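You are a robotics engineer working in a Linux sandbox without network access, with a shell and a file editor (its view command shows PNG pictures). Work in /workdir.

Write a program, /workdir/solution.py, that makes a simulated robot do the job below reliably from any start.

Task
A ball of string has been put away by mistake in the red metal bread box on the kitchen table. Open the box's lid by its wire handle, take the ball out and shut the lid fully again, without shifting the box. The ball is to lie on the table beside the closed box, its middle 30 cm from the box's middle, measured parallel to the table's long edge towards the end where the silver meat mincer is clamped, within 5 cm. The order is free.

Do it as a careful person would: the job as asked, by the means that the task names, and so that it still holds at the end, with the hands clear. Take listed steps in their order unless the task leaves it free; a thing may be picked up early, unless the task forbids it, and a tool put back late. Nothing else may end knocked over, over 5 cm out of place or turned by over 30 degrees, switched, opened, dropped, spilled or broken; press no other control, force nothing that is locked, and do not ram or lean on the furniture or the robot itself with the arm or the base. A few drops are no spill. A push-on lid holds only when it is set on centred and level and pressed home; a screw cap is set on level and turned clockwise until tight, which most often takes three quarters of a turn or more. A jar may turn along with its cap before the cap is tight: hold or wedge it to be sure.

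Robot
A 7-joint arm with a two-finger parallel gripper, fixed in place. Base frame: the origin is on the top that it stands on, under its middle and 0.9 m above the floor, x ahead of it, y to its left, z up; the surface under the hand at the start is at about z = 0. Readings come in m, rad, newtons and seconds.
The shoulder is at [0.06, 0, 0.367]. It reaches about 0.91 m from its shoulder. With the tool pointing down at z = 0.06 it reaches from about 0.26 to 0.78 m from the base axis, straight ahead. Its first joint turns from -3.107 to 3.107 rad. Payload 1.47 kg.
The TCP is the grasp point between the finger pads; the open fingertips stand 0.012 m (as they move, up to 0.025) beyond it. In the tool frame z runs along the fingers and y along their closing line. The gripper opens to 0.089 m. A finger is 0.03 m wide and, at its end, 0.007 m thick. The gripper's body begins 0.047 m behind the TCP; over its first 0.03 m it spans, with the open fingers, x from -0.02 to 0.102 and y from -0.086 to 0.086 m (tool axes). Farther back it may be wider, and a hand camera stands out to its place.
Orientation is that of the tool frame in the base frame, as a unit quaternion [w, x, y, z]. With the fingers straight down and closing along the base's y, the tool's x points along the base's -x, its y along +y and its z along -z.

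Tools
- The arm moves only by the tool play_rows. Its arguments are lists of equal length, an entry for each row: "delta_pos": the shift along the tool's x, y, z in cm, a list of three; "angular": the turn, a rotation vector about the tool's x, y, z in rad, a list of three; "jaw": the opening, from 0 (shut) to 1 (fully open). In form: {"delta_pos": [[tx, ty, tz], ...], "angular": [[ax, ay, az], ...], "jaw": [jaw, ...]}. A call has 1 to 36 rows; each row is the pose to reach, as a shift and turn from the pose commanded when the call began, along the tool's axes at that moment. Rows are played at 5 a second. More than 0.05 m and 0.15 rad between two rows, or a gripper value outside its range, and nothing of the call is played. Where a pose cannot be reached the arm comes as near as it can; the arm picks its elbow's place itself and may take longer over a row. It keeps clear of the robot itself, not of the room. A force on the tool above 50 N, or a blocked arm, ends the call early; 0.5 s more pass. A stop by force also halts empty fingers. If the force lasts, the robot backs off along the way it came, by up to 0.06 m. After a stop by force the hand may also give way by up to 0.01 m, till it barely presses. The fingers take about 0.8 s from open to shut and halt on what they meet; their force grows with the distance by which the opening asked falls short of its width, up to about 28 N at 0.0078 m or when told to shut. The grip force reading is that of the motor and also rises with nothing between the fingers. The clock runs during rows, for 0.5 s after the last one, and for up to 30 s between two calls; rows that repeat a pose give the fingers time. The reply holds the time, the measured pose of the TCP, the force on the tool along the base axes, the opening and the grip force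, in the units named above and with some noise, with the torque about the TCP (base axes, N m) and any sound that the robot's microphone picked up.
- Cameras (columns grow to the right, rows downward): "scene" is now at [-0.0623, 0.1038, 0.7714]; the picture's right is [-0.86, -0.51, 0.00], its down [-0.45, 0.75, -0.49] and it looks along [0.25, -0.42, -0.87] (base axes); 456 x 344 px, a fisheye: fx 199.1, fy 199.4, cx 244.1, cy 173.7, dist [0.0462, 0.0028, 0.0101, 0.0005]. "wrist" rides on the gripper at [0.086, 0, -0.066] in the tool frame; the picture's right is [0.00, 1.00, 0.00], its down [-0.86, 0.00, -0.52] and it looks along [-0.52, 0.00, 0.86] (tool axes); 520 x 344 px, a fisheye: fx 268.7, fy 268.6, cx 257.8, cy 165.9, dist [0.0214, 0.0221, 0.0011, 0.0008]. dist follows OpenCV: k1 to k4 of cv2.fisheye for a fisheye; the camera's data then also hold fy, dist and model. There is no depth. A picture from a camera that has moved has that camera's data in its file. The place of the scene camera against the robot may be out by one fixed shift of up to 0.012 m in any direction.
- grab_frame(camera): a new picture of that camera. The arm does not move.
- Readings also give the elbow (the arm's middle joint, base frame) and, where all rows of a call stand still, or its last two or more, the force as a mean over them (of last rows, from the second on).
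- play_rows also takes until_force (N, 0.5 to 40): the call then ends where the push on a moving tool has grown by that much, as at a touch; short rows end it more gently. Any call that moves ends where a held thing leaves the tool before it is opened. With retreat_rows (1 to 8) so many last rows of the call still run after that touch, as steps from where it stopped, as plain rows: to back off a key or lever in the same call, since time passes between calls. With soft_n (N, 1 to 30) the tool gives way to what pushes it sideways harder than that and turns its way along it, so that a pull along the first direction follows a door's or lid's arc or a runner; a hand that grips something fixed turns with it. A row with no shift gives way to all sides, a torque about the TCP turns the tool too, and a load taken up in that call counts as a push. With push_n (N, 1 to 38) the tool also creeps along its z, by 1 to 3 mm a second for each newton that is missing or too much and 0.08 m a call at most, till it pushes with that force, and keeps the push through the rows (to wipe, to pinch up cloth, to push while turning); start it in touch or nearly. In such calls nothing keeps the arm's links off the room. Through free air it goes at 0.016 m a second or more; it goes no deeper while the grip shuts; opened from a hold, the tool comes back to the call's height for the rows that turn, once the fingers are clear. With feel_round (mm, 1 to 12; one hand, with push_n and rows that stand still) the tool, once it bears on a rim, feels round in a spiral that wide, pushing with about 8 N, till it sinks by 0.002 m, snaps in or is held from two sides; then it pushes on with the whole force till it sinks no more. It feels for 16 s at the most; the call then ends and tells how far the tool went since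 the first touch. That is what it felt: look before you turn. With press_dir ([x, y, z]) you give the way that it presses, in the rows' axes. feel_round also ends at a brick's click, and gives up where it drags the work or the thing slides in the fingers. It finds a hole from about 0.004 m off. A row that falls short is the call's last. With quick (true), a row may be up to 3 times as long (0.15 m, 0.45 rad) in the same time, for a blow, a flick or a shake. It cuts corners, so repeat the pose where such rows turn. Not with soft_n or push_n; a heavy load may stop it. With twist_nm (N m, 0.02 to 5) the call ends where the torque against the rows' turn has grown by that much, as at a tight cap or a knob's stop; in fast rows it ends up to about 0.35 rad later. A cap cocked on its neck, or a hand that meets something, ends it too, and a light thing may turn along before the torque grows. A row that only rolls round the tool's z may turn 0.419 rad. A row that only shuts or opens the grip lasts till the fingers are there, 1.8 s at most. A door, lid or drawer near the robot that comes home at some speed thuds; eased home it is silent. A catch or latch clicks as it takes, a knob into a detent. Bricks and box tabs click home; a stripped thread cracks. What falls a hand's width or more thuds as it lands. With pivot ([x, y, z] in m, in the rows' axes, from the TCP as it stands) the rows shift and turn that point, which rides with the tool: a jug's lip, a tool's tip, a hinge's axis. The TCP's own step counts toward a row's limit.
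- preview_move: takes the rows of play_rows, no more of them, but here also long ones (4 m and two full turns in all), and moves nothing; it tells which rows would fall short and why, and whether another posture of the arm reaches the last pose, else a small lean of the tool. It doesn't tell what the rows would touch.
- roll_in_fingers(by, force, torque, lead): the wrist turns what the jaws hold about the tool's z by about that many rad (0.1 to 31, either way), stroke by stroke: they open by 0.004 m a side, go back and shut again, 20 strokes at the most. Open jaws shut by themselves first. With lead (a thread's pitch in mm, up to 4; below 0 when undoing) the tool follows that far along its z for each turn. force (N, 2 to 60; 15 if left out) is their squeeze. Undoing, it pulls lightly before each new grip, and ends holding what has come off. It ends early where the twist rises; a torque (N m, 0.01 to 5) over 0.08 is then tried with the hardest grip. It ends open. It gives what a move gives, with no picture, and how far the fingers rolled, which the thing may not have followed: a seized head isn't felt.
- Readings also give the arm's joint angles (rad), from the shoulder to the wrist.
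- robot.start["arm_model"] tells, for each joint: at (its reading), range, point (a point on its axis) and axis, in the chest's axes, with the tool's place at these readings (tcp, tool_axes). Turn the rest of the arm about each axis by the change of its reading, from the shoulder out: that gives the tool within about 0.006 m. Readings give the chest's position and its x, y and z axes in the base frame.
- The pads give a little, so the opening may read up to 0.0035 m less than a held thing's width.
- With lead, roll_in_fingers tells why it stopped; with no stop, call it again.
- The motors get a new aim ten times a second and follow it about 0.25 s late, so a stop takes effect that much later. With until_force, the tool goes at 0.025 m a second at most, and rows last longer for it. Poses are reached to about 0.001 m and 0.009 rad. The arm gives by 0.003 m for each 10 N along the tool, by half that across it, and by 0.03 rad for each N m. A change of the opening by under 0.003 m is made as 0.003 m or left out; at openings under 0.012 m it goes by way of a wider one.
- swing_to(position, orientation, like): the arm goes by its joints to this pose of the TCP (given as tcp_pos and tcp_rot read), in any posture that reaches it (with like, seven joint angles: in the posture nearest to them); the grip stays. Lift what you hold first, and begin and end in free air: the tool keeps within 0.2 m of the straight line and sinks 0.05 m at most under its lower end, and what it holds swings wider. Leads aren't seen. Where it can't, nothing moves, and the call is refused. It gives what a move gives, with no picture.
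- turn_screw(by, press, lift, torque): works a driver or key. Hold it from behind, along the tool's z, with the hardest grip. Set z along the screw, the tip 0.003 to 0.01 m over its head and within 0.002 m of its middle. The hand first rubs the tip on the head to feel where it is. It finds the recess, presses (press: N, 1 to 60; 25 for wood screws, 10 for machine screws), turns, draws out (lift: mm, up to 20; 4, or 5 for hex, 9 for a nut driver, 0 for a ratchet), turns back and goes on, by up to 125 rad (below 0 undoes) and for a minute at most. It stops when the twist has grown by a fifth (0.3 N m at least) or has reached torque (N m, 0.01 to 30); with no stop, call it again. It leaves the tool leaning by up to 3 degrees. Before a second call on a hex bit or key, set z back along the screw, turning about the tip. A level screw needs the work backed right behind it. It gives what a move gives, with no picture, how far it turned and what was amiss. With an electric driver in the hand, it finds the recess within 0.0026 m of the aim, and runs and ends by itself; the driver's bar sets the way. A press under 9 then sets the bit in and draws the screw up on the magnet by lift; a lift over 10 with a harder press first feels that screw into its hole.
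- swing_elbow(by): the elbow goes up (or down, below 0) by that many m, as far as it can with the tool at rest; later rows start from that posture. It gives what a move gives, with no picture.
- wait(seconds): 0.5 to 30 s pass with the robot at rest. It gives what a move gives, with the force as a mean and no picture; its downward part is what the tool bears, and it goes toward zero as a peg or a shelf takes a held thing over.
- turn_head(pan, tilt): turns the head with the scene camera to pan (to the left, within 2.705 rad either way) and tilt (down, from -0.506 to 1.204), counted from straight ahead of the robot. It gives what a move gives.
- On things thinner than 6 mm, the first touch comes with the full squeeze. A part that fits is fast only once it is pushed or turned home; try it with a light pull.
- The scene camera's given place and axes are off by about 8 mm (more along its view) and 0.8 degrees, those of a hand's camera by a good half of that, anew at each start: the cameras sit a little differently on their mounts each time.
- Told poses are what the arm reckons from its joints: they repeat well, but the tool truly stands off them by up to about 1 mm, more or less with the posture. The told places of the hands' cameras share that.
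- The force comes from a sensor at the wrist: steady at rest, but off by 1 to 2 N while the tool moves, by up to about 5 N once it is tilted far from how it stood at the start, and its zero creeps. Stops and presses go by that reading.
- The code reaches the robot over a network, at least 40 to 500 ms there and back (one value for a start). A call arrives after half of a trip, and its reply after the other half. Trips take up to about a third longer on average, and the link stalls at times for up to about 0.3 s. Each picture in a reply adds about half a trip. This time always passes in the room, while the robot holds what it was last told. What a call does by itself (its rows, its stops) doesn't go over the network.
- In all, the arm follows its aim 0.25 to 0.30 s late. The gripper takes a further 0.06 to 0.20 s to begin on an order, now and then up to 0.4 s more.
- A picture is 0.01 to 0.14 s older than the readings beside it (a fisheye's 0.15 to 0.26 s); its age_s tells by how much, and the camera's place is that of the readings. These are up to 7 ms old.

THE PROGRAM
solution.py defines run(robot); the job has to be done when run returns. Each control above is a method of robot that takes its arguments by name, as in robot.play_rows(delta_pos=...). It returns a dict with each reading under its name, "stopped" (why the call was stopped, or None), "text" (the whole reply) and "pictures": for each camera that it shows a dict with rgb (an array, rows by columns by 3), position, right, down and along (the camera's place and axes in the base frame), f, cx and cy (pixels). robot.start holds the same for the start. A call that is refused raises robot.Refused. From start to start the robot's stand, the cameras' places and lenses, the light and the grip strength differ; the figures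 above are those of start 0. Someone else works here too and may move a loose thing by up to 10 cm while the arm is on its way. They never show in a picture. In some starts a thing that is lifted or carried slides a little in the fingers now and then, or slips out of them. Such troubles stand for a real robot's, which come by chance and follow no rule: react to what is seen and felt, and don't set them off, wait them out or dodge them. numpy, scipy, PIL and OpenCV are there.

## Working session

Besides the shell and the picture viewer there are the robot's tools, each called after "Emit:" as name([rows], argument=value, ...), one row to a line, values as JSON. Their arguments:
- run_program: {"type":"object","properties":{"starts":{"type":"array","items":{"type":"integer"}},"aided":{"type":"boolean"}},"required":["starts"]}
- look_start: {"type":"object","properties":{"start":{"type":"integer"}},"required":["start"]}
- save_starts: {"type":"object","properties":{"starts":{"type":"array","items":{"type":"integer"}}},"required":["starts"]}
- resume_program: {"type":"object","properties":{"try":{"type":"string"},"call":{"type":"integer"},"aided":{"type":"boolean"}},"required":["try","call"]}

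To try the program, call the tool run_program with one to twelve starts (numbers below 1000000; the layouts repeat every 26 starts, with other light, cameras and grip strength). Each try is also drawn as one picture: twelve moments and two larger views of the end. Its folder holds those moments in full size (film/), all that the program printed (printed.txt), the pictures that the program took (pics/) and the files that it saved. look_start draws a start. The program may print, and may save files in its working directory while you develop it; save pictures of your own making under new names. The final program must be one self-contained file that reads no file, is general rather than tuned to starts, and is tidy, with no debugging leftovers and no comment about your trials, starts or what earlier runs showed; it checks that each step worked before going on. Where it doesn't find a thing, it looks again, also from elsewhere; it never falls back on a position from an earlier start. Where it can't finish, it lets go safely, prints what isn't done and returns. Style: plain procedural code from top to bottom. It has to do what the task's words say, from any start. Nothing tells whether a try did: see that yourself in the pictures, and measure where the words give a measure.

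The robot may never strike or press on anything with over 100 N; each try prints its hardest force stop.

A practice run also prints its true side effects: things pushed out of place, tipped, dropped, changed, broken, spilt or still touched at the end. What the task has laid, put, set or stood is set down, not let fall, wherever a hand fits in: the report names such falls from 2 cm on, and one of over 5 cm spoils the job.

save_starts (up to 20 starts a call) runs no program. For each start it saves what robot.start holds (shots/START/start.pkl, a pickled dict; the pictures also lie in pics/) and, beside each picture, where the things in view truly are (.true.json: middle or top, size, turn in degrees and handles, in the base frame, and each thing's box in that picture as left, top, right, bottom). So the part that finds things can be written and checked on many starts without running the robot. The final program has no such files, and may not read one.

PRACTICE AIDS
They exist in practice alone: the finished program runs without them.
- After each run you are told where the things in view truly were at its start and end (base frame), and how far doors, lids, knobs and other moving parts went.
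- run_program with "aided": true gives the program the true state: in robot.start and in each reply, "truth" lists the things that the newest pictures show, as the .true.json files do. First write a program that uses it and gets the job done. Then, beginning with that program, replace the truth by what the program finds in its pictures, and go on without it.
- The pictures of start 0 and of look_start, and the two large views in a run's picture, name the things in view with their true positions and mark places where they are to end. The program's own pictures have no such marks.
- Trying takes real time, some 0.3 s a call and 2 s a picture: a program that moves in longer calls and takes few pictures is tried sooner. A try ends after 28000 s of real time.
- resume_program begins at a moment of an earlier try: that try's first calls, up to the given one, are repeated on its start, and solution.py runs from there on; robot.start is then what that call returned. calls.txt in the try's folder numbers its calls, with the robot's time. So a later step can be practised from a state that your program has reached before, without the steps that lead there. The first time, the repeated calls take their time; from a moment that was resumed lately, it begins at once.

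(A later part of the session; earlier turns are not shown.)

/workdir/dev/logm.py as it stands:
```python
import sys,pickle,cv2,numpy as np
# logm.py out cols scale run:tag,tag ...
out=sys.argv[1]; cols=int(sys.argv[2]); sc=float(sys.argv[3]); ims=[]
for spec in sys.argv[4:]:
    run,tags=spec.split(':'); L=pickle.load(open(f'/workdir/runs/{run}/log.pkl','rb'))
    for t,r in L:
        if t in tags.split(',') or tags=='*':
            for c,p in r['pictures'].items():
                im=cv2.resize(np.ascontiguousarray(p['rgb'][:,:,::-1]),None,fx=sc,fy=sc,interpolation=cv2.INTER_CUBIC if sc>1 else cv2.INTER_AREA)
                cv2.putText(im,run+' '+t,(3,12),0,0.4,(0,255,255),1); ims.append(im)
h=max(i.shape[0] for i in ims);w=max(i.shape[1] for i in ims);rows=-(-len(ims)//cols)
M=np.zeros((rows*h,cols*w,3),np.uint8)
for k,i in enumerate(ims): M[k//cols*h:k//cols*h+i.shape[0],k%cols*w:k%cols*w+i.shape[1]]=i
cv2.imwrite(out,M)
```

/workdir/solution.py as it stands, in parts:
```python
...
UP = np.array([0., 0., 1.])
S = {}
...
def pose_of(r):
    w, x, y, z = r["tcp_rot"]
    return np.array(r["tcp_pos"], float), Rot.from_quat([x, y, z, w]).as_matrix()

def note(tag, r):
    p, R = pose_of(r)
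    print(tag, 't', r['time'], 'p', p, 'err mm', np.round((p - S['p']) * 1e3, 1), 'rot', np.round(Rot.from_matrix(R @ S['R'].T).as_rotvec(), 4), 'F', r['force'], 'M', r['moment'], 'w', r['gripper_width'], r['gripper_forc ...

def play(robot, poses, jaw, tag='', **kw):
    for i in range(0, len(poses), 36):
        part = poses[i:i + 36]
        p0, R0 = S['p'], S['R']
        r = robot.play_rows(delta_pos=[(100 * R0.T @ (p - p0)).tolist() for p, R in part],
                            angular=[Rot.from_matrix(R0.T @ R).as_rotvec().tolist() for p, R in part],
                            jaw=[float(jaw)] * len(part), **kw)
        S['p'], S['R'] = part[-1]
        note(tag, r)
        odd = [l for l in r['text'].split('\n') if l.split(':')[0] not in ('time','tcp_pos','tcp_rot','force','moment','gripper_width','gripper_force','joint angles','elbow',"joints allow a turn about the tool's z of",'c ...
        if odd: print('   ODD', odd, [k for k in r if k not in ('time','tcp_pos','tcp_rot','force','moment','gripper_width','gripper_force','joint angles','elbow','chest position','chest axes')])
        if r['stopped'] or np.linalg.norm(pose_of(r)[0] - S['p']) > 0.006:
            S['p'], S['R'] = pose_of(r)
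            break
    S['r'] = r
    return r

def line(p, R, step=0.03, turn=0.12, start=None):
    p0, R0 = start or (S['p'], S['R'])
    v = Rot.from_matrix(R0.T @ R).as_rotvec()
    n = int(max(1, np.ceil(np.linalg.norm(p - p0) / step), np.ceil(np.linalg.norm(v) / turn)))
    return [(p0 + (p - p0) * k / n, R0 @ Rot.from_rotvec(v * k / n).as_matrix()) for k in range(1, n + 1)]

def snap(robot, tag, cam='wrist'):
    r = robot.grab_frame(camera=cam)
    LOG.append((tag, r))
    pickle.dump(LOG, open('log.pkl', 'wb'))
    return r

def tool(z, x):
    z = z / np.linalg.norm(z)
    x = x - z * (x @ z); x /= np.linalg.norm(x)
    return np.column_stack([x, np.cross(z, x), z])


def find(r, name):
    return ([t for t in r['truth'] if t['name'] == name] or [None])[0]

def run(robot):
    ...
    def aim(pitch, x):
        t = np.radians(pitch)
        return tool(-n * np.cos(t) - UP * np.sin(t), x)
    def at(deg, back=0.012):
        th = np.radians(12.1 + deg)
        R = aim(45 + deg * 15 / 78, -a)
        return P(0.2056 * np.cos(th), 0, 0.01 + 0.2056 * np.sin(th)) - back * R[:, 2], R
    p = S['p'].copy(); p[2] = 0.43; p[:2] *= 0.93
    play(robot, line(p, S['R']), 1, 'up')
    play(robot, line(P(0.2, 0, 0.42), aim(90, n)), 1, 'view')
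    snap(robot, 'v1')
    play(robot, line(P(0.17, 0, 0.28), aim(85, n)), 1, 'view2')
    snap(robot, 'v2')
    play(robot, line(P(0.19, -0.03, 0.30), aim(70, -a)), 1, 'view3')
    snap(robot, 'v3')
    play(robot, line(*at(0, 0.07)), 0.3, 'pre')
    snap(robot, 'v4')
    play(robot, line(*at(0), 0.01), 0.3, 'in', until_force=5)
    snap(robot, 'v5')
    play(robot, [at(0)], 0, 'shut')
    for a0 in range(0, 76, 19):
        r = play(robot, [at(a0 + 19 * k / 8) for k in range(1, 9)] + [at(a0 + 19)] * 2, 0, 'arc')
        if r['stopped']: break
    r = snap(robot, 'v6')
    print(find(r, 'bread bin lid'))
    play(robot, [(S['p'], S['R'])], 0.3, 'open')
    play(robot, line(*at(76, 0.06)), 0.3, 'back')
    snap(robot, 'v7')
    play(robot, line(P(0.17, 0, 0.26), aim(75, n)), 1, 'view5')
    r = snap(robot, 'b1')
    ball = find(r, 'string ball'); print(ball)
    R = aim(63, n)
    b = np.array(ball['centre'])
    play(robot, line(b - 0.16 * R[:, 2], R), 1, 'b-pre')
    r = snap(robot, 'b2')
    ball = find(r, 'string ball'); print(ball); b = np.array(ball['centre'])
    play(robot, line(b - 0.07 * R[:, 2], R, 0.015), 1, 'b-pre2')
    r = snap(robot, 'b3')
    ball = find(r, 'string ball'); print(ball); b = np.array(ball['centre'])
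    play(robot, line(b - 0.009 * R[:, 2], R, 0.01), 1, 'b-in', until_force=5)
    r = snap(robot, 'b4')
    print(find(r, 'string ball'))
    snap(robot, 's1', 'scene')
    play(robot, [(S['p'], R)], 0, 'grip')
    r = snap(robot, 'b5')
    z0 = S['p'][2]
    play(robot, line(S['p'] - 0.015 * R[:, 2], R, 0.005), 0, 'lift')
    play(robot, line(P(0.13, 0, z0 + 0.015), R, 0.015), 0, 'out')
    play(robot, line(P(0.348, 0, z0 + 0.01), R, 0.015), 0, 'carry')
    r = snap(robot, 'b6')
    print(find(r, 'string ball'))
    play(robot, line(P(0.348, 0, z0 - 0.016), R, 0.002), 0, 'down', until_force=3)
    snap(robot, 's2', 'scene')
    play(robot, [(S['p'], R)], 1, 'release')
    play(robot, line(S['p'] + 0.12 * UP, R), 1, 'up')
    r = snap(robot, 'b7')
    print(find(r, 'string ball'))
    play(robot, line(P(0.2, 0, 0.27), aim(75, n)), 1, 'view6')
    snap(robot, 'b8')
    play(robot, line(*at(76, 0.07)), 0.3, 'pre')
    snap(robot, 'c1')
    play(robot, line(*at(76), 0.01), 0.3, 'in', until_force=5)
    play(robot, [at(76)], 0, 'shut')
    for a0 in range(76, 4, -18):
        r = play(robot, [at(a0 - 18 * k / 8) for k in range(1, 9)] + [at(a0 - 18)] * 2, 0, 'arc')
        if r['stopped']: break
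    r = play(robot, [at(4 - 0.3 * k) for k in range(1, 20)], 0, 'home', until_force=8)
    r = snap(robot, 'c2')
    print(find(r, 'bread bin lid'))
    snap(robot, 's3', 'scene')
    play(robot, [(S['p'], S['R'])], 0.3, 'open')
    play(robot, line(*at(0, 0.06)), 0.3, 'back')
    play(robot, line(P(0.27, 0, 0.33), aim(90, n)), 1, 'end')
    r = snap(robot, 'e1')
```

View /tmp/a.png

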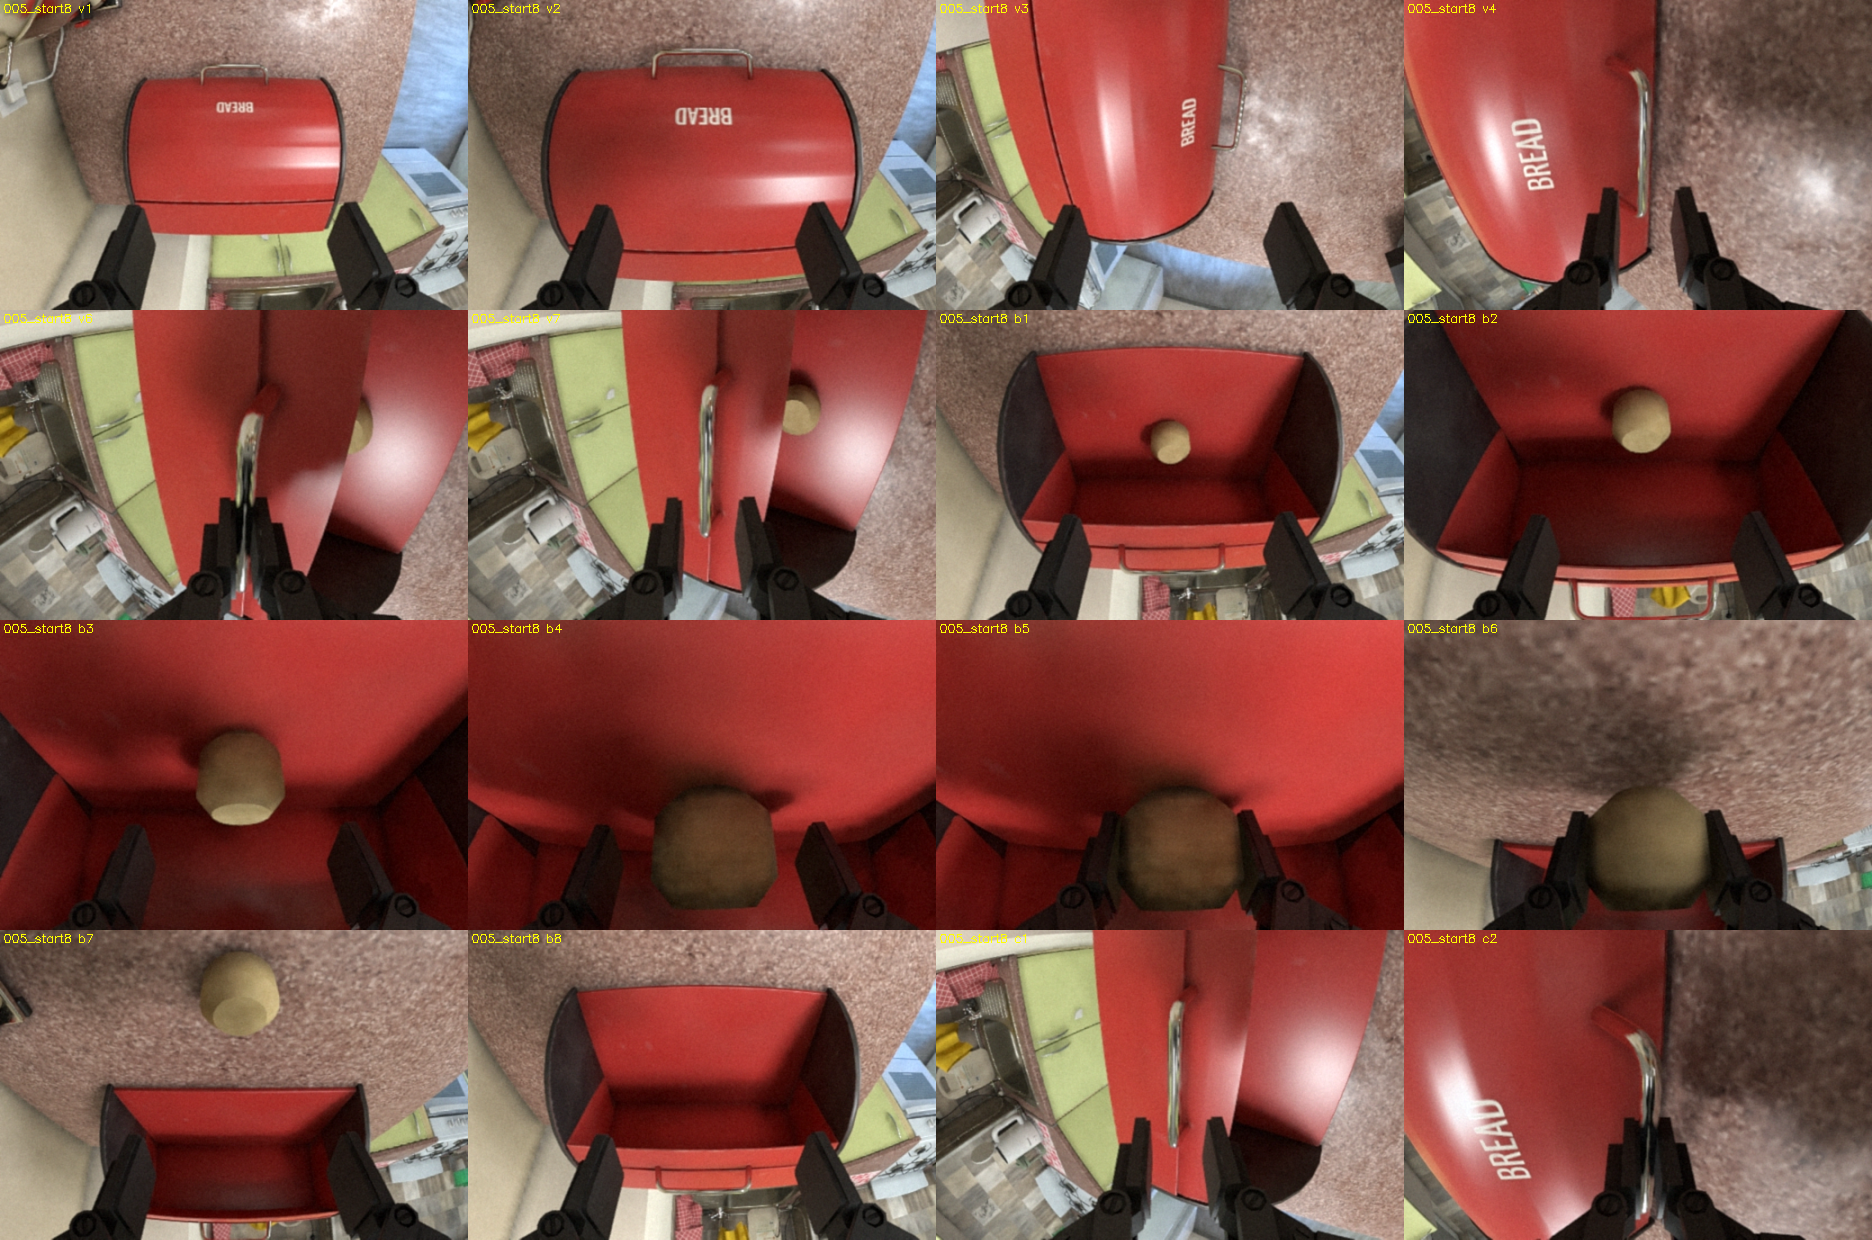

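```bash
cd /workdir; python3 - <<'EOF'
s=open('solution.py').read()
s=s.replace("""        if odd: print('   ODD', odd, [k for k in r if k not in ('time','tcp_pos','tcp_rot','force','moment','gripper_width','gripper_force','joint angles','elbow','chest position','chest axes')])""","""        odd = [l for l in odd if not l.startswith('mean force')]
        if odd: print('   ODD', odd)""")
s=s.replace("""def find(r, name)""","""def elbow(robot, j3=-1.0):
    q = np.array(S['r']['joint angles'])
    q[0] += q[2] - j3; q[2] = j3
    x, y, z, w = Rot.from_matrix(S['R']).as_quat()
    r = robot.swing_to(position=S['p'].tolist(), orientation=[w, x, y, z], like=q.tolist())
    note('swing', r)
    S['r'] = r

def find(r, name)""")
s=s.replace("""    play(robot, line(P(0.2, 0, 0.42), aim(90, n)), 1, 'view')
""","""    c = P(0.06, 0, 0); d = -c / np.linalg.norm(c)
    play(robot, line(c + 0.2 * d + 0.43 * UP, tool(-UP, d)), 1, 'view0')
    snap(robot, 'v0')
    play(robot, line(P(0.2, 0, 0.40), aim(90, n)), 1, 'view')
""")
s=s.replace("""    play(robot, line(P(0.19, -0.03, 0.30), aim(70, -a)), 1, 'view3')
    snap(robot, 'v3')
""","""    play(robot, line(P(0.2, -0.06, 0.33), aim(70, -a)), 1, 'view3')
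    snap(robot, 'v3')
    elbow(robot)
""")
s=s.replace("aim(45 + deg * 15 / 78, -a)","aim(45 + deg * 25 / 78, -a)")
s=s.replace("""    play(robot, line(*at(76, 0.07)), 0.3, 'pre')
""","""    play(robot, line(*at(76, 0.12)), 0.3, 'pre')
    elbow(robot, -0.9)
    play(robot, line(*at(76, 0.06)), 0.3, 'pre')
""")
s=s.replace("    print(find(r, 'string ball'))","    print('ball', (find(r, 'string ball') or {}).get('centre'))").replace("    print(find(r, 'bread bin lid'))","    print('lid', find(r, 'bread bin lid')['now'])").replace("print(ball)","print('ball', ball['centre'])")
s=s.replace("""    snap(robot, 's1', 'scene')
""","").replace("""    snap(robot, 's2', 'scene')
""","").replace("""    snap(robot, 's3', 'scene')
""","")
s=s.replace("""def note(tag, r):
    p, R = pose_of(r)
    print(""","""def note(tag, r):
    p, R = pose_of(r)
    print(file=open('trace.txt', 'a'), *(""").replace("list(r.get('pictures', {})))","list(r.get('pictures', {}))))")
s=s.replace("if odd: print('   ODD', odd)","if odd: print('   ODD', tag, [o[:75] for o in odd])")
open('solution.py','w').write(s)
EOF
cp solution.py dev/aided.py
```

```text
(no output)
```

Emit:
run_program(starts=[1,2,3,4,5,6,7,9], aided=true)

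```text
start 1: the program ran to its end; ended at 88 s after 59 calls; force stops 0; side effects: none; picture: runs/006_start1/film.png
truly, at the start (base frame, m): bread bin lid middle [0.321, -0.604, 0.116], turned to -0.0 degrees (shut 0.0, open 78.0); kitchen table middle [-0.068, -0.241, -0.45], turned -135.0 degrees; samovar tap middle [0.008, -0.515, 0.178], turned to 0.0 degrees (shut 0.0, open 90.0); samovar lid middle [-0.085, -0.608, 0.319], turned 135.0 degrees; piezo gas lighter middle [-0.273, -0.446, 0.38], turned 135.0 degrees
truly, at the end (base frame, m): bread bin lid middle [0.321, -0.604, 0.116], turned to -0.0 degrees (shut 0.0, open 78.0); string ball middle [0.156, -0.439, 0.026], turned -141.0 degrees; kitchen table middle [-0.068, -0.241, -0.45], turned -135.0 degrees; samovar tap middle [0.008, -0.515, 0.178], turned to 0.0 degrees (shut 0.0, open 90.0); samovar lid middle [-0.085, -0.608, 0.319], turned 135.0 degrees; bread bin middle [0.368, -0.651, 0.093], turned -135.0 degrees; electric samovar middle [-0.059, -0.583, 0.15], turned 135.0 degrees; samovar switch middle [-0.021, -0.672, 0.042], turned to -12.0 degrees (shut -12.0, open 12.0)
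truly, parts that move: bread bin lid turns from 0 (shut) to 78 (open) degrees: -0 at the start, -0 to 76 on the way, -0 at the end; samovar tap turns from 0 (shut) to 90 (open) degrees: 0 at the start, 0 to 0 on the way, 0 at the end; samovar switch turns from -12 (shut) to 12 (open) degrees: -12 at the start, -12 to -12 on the way, -12 at the end
lid 76.0
ball [0.375, -0.658, 0.036]
ball [0.375, -0.658, 0.036]
ball [0.375, -0.658, 0.036]
ball [0.375, -0.658, 0.036]
ball [0.156, -0.439, 0.046]
   ODD down ['stopped in row 12: the force on the tool changed by as much as was asked; t']
ball [0.156, -0.439, 0.026]
   ODD home ['stopped in row 19: the force on the tool changed by as much as was asked; t']
lid -0.0

start 2: the program ran to its end; ended at 102 s after 59 calls; force stops 0; side effects: none; picture: runs/006_start2/film.png
truly, at the start (base frame, m): bread bin lid middle [0.286, -0.569, 0.116], turned to -0.0 degrees (shut 0.0, open 78.0); kitchen table middle [-0.104, -0.205, -0.45], turned -135.0 degrees
truly, at the end (base frame, m): bread bin lid middle [0.286, -0.569, 0.116], turned to -0.0 degrees (shut 0.0, open 78.0); string ball middle [0.121, -0.404, 0.026], turned -135.0 degrees; kitchen table middle [-0.104, -0.205, -0.45], turned -135.0 degrees; samovar tap middle [-0.027, -0.479, 0.178], turned to 0.0 degrees (shut 0.0, open 90.0); samovar lid middle [-0.12, -0.573, 0.319], turned 135.0 degrees; bread bin middle [0.333, -0.616, 0.093], turned -135.0 degrees; electric samovar middle [-0.095, -0.547, 0.15], turned 135.0 degrees; samovar switch middle [-0.056, -0.637, 0.042], turned to -12.0 degrees (shut -12.0, open 12.0)
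truly, parts that move: bread bin lid turns from 0 (shut) to 78 (open) degrees: -0 at the start, -0 to 75.9 on the way, -0 at the end; samovar tap turns from 0 (shut) to 90 (open) degrees: 0 at the start, 0 to 0 on the way, 0 at the end; samovar switch turns from -12 (shut) to 12 (open) degrees: -12 at the start, -12 to -12 on the way, -12 at the end; coffee mill crank turns from 0 (shut) to 360 (open) degrees: -0 at the start, -0 to -0 on the way, -0 at the end
lid 75.7
ball [0.339, -0.622, 0.036]
ball [0.339, -0.622, 0.036]
ball [0.339, -0.622, 0.036]
ball [0.339, -0.622, 0.036]
ball [0.122, -0.404, 0.046]
   ODD down ['stopped in row 12: the force on the tool changed by as much as was asked; t']
ball [0.121, -0.404, 0.026]
   ODD home ['stopped in row 19: the force on the tool changed by as much as was asked; t']
lid -0.0

start 3: the program ran to its end; ended at 89 s after 59 calls; force stops 0; side effects: none; picture: runs/006_start3/film.png
truly, at the start (base frame, m): bread bin lid middle [0.215, -0.569, 0.116], turned to -0.0 degrees (shut 0.0, open 78.0); kitchen table middle [-0.174, -0.205, -0.45], turned -135.0 degrees; samovar lid middle [-0.191, -0.573, 0.319], turned 135.0 degrees; samovar tap middle [-0.097, -0.479, 0.178], turned to 0.0 degrees (shut 0.0, open 90.0); electric samovar middle [-0.165, -0.547, 0.15], turned 135.0 degrees; coffee mill crank middle [-0.29, -0.276, 0.181], turned to -0.0 degrees (shut 0.0, open 360.0); samovar switch middle [-0.126, -0.637, 0.042], turned to -12.0 degrees (shut -12.0, open 12.0); coffee mill middle [-0.254, -0.311, 0.075], turned 135.0 degrees; electric samovar plug middle [-0.167, -0.818, 0.12], turned 135.0 degrees
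truly, at the end (base frame, m): bread bin lid middle [0.215, -0.569, 0.116], turned to -0.0 degrees (shut 0.0, open 78.0); string ball middle [0.051, -0.404, 0.026], turned -135.0 degrees; kitchen table middle [-0.174, -0.205, -0.45], turned -135.0 degrees; samovar tap middle [-0.097, -0.479, 0.178], turned to 0.0 degrees (shut 0.0, open 90.0); bread bin middle [0.262, -0.616, 0.093], turned -135.0 degrees; electric samovar middle [-0.165, -0.547, 0.15], turned 135.0 degrees; samovar switch middle [-0.126, -0.637, 0.042], turned to -12.0 degrees (shut -12.0, open 12.0)
truly, parts that move: bread bin lid turns from 0 (shut) to 78 (open) degrees: -0 at the start, -0 to 76 on the way, -0 at the end; samovar tap turns from 0 (shut) to 90 (open) degrees: 0 at the start, 0 to 0 on the way, 0 at the end; coffee mill crank turns from 0 (shut) to 360 (open) degrees: -0 at the start, -0 to -0 on the way, -0 at the end; samovar switch turns from -12 (shut) to 12 (open) degrees: -12 at the start, -12 to -12 on the way, -12 at the end
lid 75.9
ball [0.269, -0.622, 0.036]
ball [0.269, -0.622, 0.036]
ball [0.269, -0.622, 0.036]
ball [0.269, -0.622, 0.036]
ball [0.051, -0.404, 0.046]
   ODD down ['stopped in row 12: the force on the tool changed by as much as was asked; t']
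ball [0.051, -0.404, 0.026]
   ODD home ['stopped in row 19: the force on the tool changed by as much as was asked; t']
lid -0.0

start 4: the program ran to its end; ended at 112 s after 59 calls; force stops 0; side effects: none; picture: runs/006_start4/film.png
truly, at the start (base frame, m): bread bin lid middle [0.321, -0.604, 0.116], turned to -0.0 degrees (shut 0.0, open 78.0); kitchen table middle [-0.068, -0.241, -0.45], turned -135.0 degrees; samovar tap middle [0.008, -0.515, 0.178], turned to 0.0 degrees (shut 0.0, open 90.0); coffee mill crank middle [-0.184, -0.311, 0.181], turned to -0.0 degrees (shut 0.0, open 360.0); piezo gas lighter middle [-0.273, -0.446, 0.38], turned 135.0 degrees; samovar lid middle [-0.085, -0.608, 0.319], turned 135.0 degrees; coffee mill middle [-0.148, -0.346, 0.075], turned 135.0 degrees; nutcracker lever middle [-0.252, -0.209, 0.163], turned to 0.2 degrees (shut 0.0, open 66.0); coffee bean glass middle [-0.064, -0.233, 0.053], turned -135.0 degrees; coffee mill drawer middle [-0.143, -0.341, 0.026], slid to -0.0 (shut 0.0, open 0.082); electric samovar middle [-0.059, -0.583, 0.15], turned 135.0 degrees; long match box middle [-0.429, -0.307, 0.381], turned 135.0 degrees; sifter crank middle [-0.367, -0.268, 0.117], turned to 0.0 degrees (shut 0.0, open 360.0); lever nutcracker middle [-0.214, -0.171, 0.033], turned 45.0 degrees
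truly, at the end (base frame, m): bread bin lid middle [0.321, -0.604, 0.116], turned to -0.0 degrees (shut 0.0, open 78.0); string ball middle [0.157, -0.439, 0.026], turned -135.0 degrees; kitchen table middle [-0.068, -0.241, -0.45], turned -135.0 degrees; samovar tap middle [0.008, -0.515, 0.178], turned to 0.0 degrees (shut 0.0, open 90.0); samovar lid middle [-0.085, -0.608, 0.319], turned 135.0 degrees; bread bin middle [0.368, -0.651, 0.093], turned -135.0 degrees; electric samovar middle [-0.059, -0.583, 0.15], turned 135.0 degrees; samovar switch middle [-0.021, -0.672, 0.042], turned to -12.0 degrees (shut -12.0, open 12.0)
truly, parts that move: bread bin lid turns from 0 (shut) to 78 (open) degrees: -0 at the start, -0 to 75.9 on the way, -0 at the end; samovar tap turns from 0 (shut) to 90 (open) degrees: 0 at the start, 0 to 0 on the way, 0 at the end; coffee mill crank turns from 0 (shut) to 360 (open) degrees: -0 at the start, -0 to -0 on the way, -0 at the end; nutcracker lever turns from 0 (shut) to 66 (open) degrees: 0.2 at the start, 0.2 to 0.2 on the way, 0.2 at the end; coffee mill drawer slides from 0 (shut) to 82 (open) mm: -0 at the start, -0 to -0 on the way, -0 at the end; sifter crank turns from 0 (shut) to 360 (open) degrees: 0 at the start, 0 to 0 on the way, 0 at the end; samovar switch turns from -12 (shut) to 12 (open) degrees: -12 at the start, -12 to -12 on the way, -12 at the end
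lid 75.9
ball [0.375, -0.658, 0.036]
ball [0.375, -0.658, 0.036]
ball [0.375, -0.658, 0.036]
ball [0.375, -0.658, 0.036]
ball [0.156, -0.438, 0.046]
   ODD down ['stopped in row 12: the force on the tool changed by as much as was asked; t']
ball [0.157, -0.439, 0.026]
   ODD home ['stopped in row 18: the force on the tool changed by as much as was asked; t']
lid -0.0

start 5: the program ran to its end; ended at 110 s after 59 calls; force stops 0; side effects: none; picture: runs/006_start5/film.png
truly, at the start (base frame, m): bread bin lid middle [0.286, -0.569, 0.116], turned to -0.0 degrees (shut 0.0, open 78.0); kitchen table middle [-0.104, -0.205, -0.45], turned -135.0 degrees
truly, at the end (base frame, m): bread bin lid middle [0.286, -0.569, 0.116], turned to -0.0 degrees (shut 0.0, open 78.0); string ball middle [0.121, -0.403, 0.026], turned -131.0 degrees; kitchen table middle [-0.104, -0.205, -0.45], turned -135.0 degrees; samovar tap middle [-0.027, -0.479, 0.178], turned to 0.0 degrees (shut 0.0, open 90.0); samovar lid middle [-0.12, -0.573, 0.319], turned 135.0 degrees; bread bin middle [0.333, -0.616, 0.093], turned -135.0 degrees; electric samovar middle [-0.095, -0.547, 0.15], turned 135.0 degrees; samovar switch middle [-0.056, -0.637, 0.042], turned to -12.0 degrees (shut -12.0, open 12.0)
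truly, parts that move: bread bin lid turns from 0 (shut) to 78 (open) degrees: -0 at the start, -0 to 76.3 on the way, -0 at the end; samovar tap turns from 0 (shut) to 90 (open) degrees: 0 at the start, 0 to 0 on the way, 0 at the end; samovar switch turns from -12 (shut) to 12 (open) degrees: -12 at the start, -12 to -12 on the way, -12 at the end; coffee mill crank turns from 0 (shut) to 360 (open) degrees: -0 at the start, -0 to -0 on the way, -0 at the end
lid 75.9
ball [0.34, -0.622, 0.036]
ball [0.34, -0.622, 0.036]
ball [0.34, -0.622, 0.036]
ball [0.34, -0.622, 0.036]
ball [0.121, -0.403, 0.046]
   ODD down ['stopped in row 12: the force on the tool changed by as much as was asked; t']
ball [0.121, -0.403, 0.026]
   ODD home ['stopped in row 19: the force on the tool changed by as much as was asked; t']
lid -0.0

start 6: the program ran to its end; ended at 101 s after 59 calls; force stops 0; side effects: none; picture: runs/006_start6/film.png
truly, at the start (base frame, m): bread bin lid middle [0.215, -0.569, 0.116], turned to -0.0 degrees (shut 0.0, open 78.0); kitchen table middle [-0.174, -0.205, -0.45], turned -135.0 degrees; samovar tap middle [-0.097, -0.479, 0.178], turned to 0.0 degrees (shut 0.0, open 90.0); bread bin middle [0.262, -0.616, 0.093], turned -135.0 degrees; electric samovar middle [-0.165, -0.547, 0.15], turned 135.0 degrees; samovar switch middle [-0.126, -0.637, 0.042], turned to -12.0 degrees (shut -12.0, open 12.0)
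truly, at the end (base frame, m): bread bin lid middle [0.215, -0.569, 0.116], turned to -0.0 degrees (shut 0.0, open 78.0); string ball middle [0.05, -0.404, 0.026], turned -135.0 degrees; kitchen table middle [-0.174, -0.205, -0.45], turned -135.0 degrees; samovar tap middle [-0.097, -0.479, 0.178], turned to 0.0 degrees (shut 0.0, open 90.0); samovar lid middle [-0.191, -0.573, 0.319], turned 135.0 degrees; bread bin middle [0.262, -0.616, 0.093], turned -135.0 degrees; electric samovar middle [-0.165, -0.547, 0.15], turned 135.0 degrees; samovar switch middle [-0.126, -0.637, 0.042], turned to -12.0 degrees (shut -12.0, open 12.0)
truly, parts that move: bread bin lid turns from 0 (shut) to 78 (open) degrees: -0 at the start, -0 to 76.1 on the way, -0 at the end; samovar tap turns from 0 (shut) to 90 (open) degrees: 0 at the start, 0 to 0 on the way, 0 at the end; samovar switch turns from -12 (shut) to 12 (open) degrees: -12 at the start, -12 to -12 on the way, -12 at the end; coffee mill drawer slides from 0 (shut) to 82 (open) mm: -0 at the start, -0 to -0 on the way, -0 at the end; coffee mill crank turns from 0 (shut) to 360 (open) degrees: -0 at the start, -0 to -0 on the way, -0 at the end
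lid 76.1
ball [0.269, -0.622, 0.036]
ball [0.269, -0.622, 0.036]
ball [0.269, -0.622, 0.036]
ball [0.269, -0.622, 0.036]
ball [0.05, -0.404, 0.046]
   ODD down ['stopped in row 12: the force on the tool changed by as much as was asked; t']
ball [0.05, -0.404, 0.026]
   ODD home ['stopped in row 18: the force on the tool changed by as much as was asked; t']
lid -0.0

start 7: the program ran to its end; ended at 92 s after 59 calls; force stops 0; side effects: none; picture: runs/006_start7/film.png
truly, at the start (base frame, m): bread bin lid middle [0.322, -0.604, 0.116], turned to -0.0 degrees (shut 0.0, open 78.0); kitchen table middle [-0.068, -0.241, -0.45], turned -135.0 degrees; samovar lid middle [-0.085, -0.608, 0.319], turned 135.0 degrees; samovar tap middle [0.009, -0.515, 0.178], turned to 0.0 degrees (shut 0.0, open 90.0); coffee mill crank middle [-0.184, -0.311, 0.181], turned to -0.0 degrees (shut 0.0, open 360.0); electric samovar middle [-0.059, -0.583, 0.15], turned 135.0 degrees; coffee mill middle [-0.148, -0.347, 0.075], turned 135.0 degrees; nutcracker lever middle [-0.252, -0.209, 0.163], turned to 0.2 degrees (shut 0.0, open 66.0); coffee bean glass middle [-0.064, -0.233, 0.053], turned -135.0 degrees; long match box middle [-0.428, -0.307, 0.381], turned 135.0 degrees; flour canister middle [-0.272, -0.517, 0.735], turned 140.0 degrees; yellow wrapped sweet middle [-0.279, -0.485, 0.011], turned -137.0 degrees; sifter crank middle [-0.367, -0.268, 0.117], turned to 0.0 degrees (shut 0.0, open 360.0); blue wrapped sweet middle [-0.297, -0.467, 0.011], turned -131.0 degrees; sweet dish middle [-0.297, -0.467, 0.011], turned 176.0 degrees; red wrapped sweet middle [-0.315, -0.448, 0.011], turned -133.0 degrees
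truly, at the end (base frame, m): bread bin lid middle [0.322, -0.604, 0.116], turned to -0.0 degrees (shut 0.0, open 78.0); string ball middle [0.157, -0.439, 0.026], turned -135.0 degrees; kitchen table middle [-0.068, -0.241, -0.45], turned -135.0 degrees; samovar tap middle [0.009, -0.515, 0.178], turned to 0.0 degrees (shut 0.0, open 90.0); samovar lid middle [-0.085, -0.608, 0.319], turned 135.0 degrees; bread bin middle [0.369, -0.651, 0.093], turned -135.0 degrees; electric samovar middle [-0.059, -0.583, 0.15], turned 135.0 degrees; samovar switch middle [-0.02, -0.672, 0.042], turned to -12.0 degrees (shut -12.0, open 12.0)
truly, parts that move: bread bin lid turns from 0 (shut) to 78 (open) degrees: -0 at the start, -0 to 76 on the way, -0 at the end; samovar tap turns from 0 (shut) to 90 (open) degrees: 0 at the start, 0 to 0 on the way, 0 at the end; coffee mill crank turns from 0 (shut) to 360 (open) degrees: -0 at the start, -0 to -0 on the way, -0 at the end; nutcracker lever turns from 0 (shut) to 66 (open) degrees: 0.2 at the start, 0.2 to 0.2 on the way, 0.2 at the end; sifter crank turns from 0 (shut) to 360 (open) degrees: 0 at the start, 0 to 0 on the way, 0 at the end; samovar switch turns from -12 (shut) to 12 (open) degrees: -12 at the start, -12 to -12 on the way, -12 at the end
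lid 76.0
ball [0.375, -0.658, 0.036]
ball [0.375, -0.658, 0.036]
ball [0.375, -0.658, 0.036]
ball [0.375, -0.658, 0.036]
ball [0.157, -0.439, 0.047]
   ODD down ['stopped in row 12: the force on the tool changed by as much as was asked; t']
ball [0.157, -0.439, 0.026]
   ODD home ['stopped in row 19: the force on the tool changed by as much as was asked; t']
lid -0.0

start 9: the program ran to its end; ended at 99 s after 59 calls; force stops 0; side effects: none; picture: runs/006_start9/film.png
truly, at the start (base frame, m): bread bin lid middle [0.215, -0.569, 0.116], turned to -0.0 degrees (shut 0.0, open 78.0); kitchen table middle [-0.174, -0.205, -0.45], turned -135.0 degrees; samovar tap middle [-0.097, -0.479, 0.178], turned to 0.0 degrees (shut 0.0, open 90.0); samovar lid middle [-0.191, -0.573, 0.319], turned 135.0 degrees; bread bin middle [0.262, -0.616, 0.093], turned -135.0 degrees
truly, at the end (base frame, m): bread bin lid middle [0.215, -0.569, 0.116], turned to -0.0 degrees (shut 0.0, open 78.0); string ball middle [0.051, -0.404, 0.026], turned -135.0 degrees; kitchen table middle [-0.174, -0.205, -0.45], turned -135.0 degrees; samovar tap middle [-0.097, -0.479, 0.178], turned to 0.0 degrees (shut 0.0, open 90.0); samovar lid middle [-0.191, -0.573, 0.319], turned 135.0 degrees; bread bin middle [0.262, -0.616, 0.093], turned -135.0 degrees; electric samovar middle [-0.165, -0.547, 0.15], turned 135.0 degrees; samovar switch middle [-0.126, -0.637, 0.042], turned to -12.0 degrees (shut -12.0, open 12.0)
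truly, parts that move: bread bin lid turns from 0 (shut) to 78 (open) degrees: -0 at the start, -0 to 76.1 on the way, -0 at the end; samovar tap turns from 0 (shut) to 90 (open) degrees: 0 at the start, 0 to 0 on the way, 0 at the end; samovar switch turns from -12 (shut) to 12 (open) degrees: -12 at the start, -12 to -12 on the way, -12 at the end; coffee mill crank turns from 0 (shut) to 360 (open) degrees: -0 at the start, -0 to -0 on the way, -0 at the end
lid 76.0
ball [0.269, -0.622, 0.036]
ball [0.269, -0.622, 0.036]
ball [0.269, -0.622, 0.036]
ball [0.269, -0.622, 0.036]
ball [0.05, -0.404, 0.046]
   ODD down ['stopped in row 12: the force on the tool changed by as much as was asked; t']
ball [0.051, -0.404, 0.026]
   ODD home ['stopped in row 19: the force on the tool changed by as much as was asked; t']
lid -0.0
```

```bash
cd /workdir; python3 dev/logm.py /tmp/a.png 4 0.8 006_start1:v0,v3,v4,e1 006_start2:v0,v3,v4,e1 006_start4:v0,v3,v4,e1 006_start7:v0,v3,v4,e1;  python3 dev/logm.py /tmp/b.png 1 2.6 006_start9:v2; for s in 1 4 7; do grep -E "^(swing|arc|shut|home)" runs/006_start$s/trace.txt | sed -e 's/ rot \[[^]]*\]//; s/ M \[[^]]*\]//; s/ p \[[^]]*\]//; s/err mm//; s/None//; s/\[\]$//; s/ \+/ /g; s/stopped.*got//' | cut -c1-150; done | head -28
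```

```text
swing t 11.9 [-0.4 -0.1 0.2] F [0.1, 0.3, 0.2] w 0.0888 0.1 q [-0.759, 0.305, -0.677, 1.812, 0.522, 0.853, 0.672] 
shut t 18.7 [ 0.2 -0.2 0.3] F [2.2, -0.4, 1.9] w 0.008 27.8 q [-0.981, 0.698, -0.311, 2.066, 2.246, 0.588, -0.937] 
arc t 21.3 [-0.2 0.3 0.6] F [0.4, 3.2, -3.8] w 0.008 28.1 q [-0.941, 0.572, -0.279, 2.021, 1.834, 0.37, -0.497] 
arc t 23.9 [-0.2 0.5 1.7] F [-0.4, 0.8, -0.6] w 0.008 28.5 q [-0.824, 0.557, -0.38, 1.92, 1.251, 0.38, 0.14] 
arc t 26.4 [-0.7 0.8 1.3] F [-0.1, 0.2, -0.4] w 0.008 27.8 q [-0.731, 0.689, -0.538, 1.641, 0.908, 0.604, 0.572] 
arc t 29.0 [0.1 0.4 1.4] F [0.4, 0.8, -0.1] w 0.008 27.7 q [-0.801, 0.951, -0.586, 1.131, 0.75, 0.904, 0.862] 
swing t 63.1 [ 0.5 0.7 -0.7] F [0.0, 0.1, -0.2] w 0.0272 0.0 q [-0.707, 0.744, -0.723, 1.246, 0.726, 1.042, 0.85] 
shut t 67.8 [ 0.3 0.4 -0.1] F [1.3, 1.7, 0.4] w 0.008 28.3 q [-0.785, 0.967, -0.623, 1.126, 0.798, 0.922, 0.843] 
arc t 70.4 [ 1.7 -0.7 0.9] F [3.9, -1.3, -0.1] w 0.008 27.8 q [-0.703, 0.717, -0.579, 1.611, 0.935, 0.632, 0.571] 
arc t 72.9 [ 0.9 -0. 0.9] F [2.8, 0.3, 1.2] w 0.008 27.7 q [-0.777, 0.576, -0.438, 1.894, 1.23, 0.415, 0.182] 
arc t 75.5 [ 0.5 0.1 -0.2] F [1.9, 0.6, -0.1] w 0.008 28.1 q [-0.904, 0.569, -0.311, 2.011, 1.759, 0.37, -0.407] 
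arc t 78.1 [ 0.7 -0. 0. ] F [2.1, 1.5, 0.2] w 0.0077 27.6 q [-0.935, 0.672, -0.342, 2.065, 2.187, 0.552, -0.853] 
home t 82.4 [ 1.5 -0.9 6.2] F [1.1, 0.8, 0.8] w 0.008 27.8  q [-0.944, 0.709, -0.349, 2.072, 2.253, 0.614, -0.923] 
swing t 16.6 [ 0.2 -0.3 0.1] F [-0.1, 0.0, 0.1] w 0.0888 0.1 q [-0.771, 0.309, -0.663, 1.803, 0.517, 0.862, 0.677] 
shut t 25.2 [ 0.6 -0.5 0.5] F [0.8, -2.3, 0.2] w 0.008 25.1 q [-0.988, 0.698, -0.3, 2.063, 2.244, 0.578, -0.937] 
arc t 28.1 [0.1 0.5 0.3] F [0.7, 2.4, -4.3] w 0.008 24.3 q [-0.949, 0.571, -0.265, 2.021, 1.854, 0.363, -0.518] 
arc t 31.0 [-0.1 0.9 1.2] F [0.7, 1.5, -1.3] w 0.008 24.6 q [-0.834, 0.555, -0.363, 1.923, 1.258, 0.367, 0.129] 
arc t 33.9 [-0.2 0.7 1.2] F [0.6, 2.5, -0.4] w 0.008 24.6 q [-0.735, 0.686, -0.529, 1.646, 0.906, 0.592, 0.572] 
arc t 36.9 [0.2 0.7 1.1] F [0.9, 0.3, 0.3] w 0.008 25.1 q [-0.805, 0.948, -0.578, 1.136, 0.747, 0.899, 0.862] 
swing t 81.3 [-0.4 0.1 -0.3] F [0.0, -0.2, 0.0] w 0.0269 0.1 q [-0.709, 0.747, -0.726, 1.239, 0.726, 1.049, 0.853] 
shut t 87.7 [0.6 0.3 0.2] F [0.1, -0.8, 0.3] w 0.008 25.5 q [-0.782, 0.967, -0.628, 1.127, 0.799, 0.92, 0.845] 
arc t 90.6 [ 1. -0.7 0.8] F [2.8, -2.1, -0.1] w 0.008 25.4 q [-0.7, 0.716, -0.581, 1.614, 0.941, 0.625, 0.569] 
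arc t 93.5 [0.3 0.2 0.1] F [0.8, 0.1, 2.2] w 0.008 25.1 q [-0.777, 0.578, -0.44, 1.894, 1.234, 0.419, 0.18] 
arc t 96.4 [ 0.1 0.2 -0. ] F [0.7, 0.1, 0.5] w 0.008 24.6 q [-0.901, 0.569, -0.314, 2.011, 1.761, 0.372, -0.407] 
arc t 99.3 [ 0.3 -0.2 0. ] F [1.8, -1.5, 0.0] w 0.0076 24.8 q [-0.935, 0.672, -0.344, 2.065, 2.182, 0.553, -0.848] 
home t 103.8 [ 1.2 -1.2 6.6] F [0.0, -0.6, 1.3] w 0.008 25.2  q [-0.939, 0.707, -0.354, 2.072, 2.26, 0.611, -0.923] 
swing t 13.5 [-0.1 0.4 -0.6] F [-0.2, -0.1, 0.2] w 0.0888 0.0 q [-0.761, 0.309, -0.674, 1.808, 0.518, 0.859, 0.675] 
shut t 20.4 [ 0.4 0.4 -0.4] F [-0.2, 0.2, 0.9] w 0.008 28.4 q [-0.981, 0.7, -0.307, 2.066, 2.25, 0.585, -0.939] 
```

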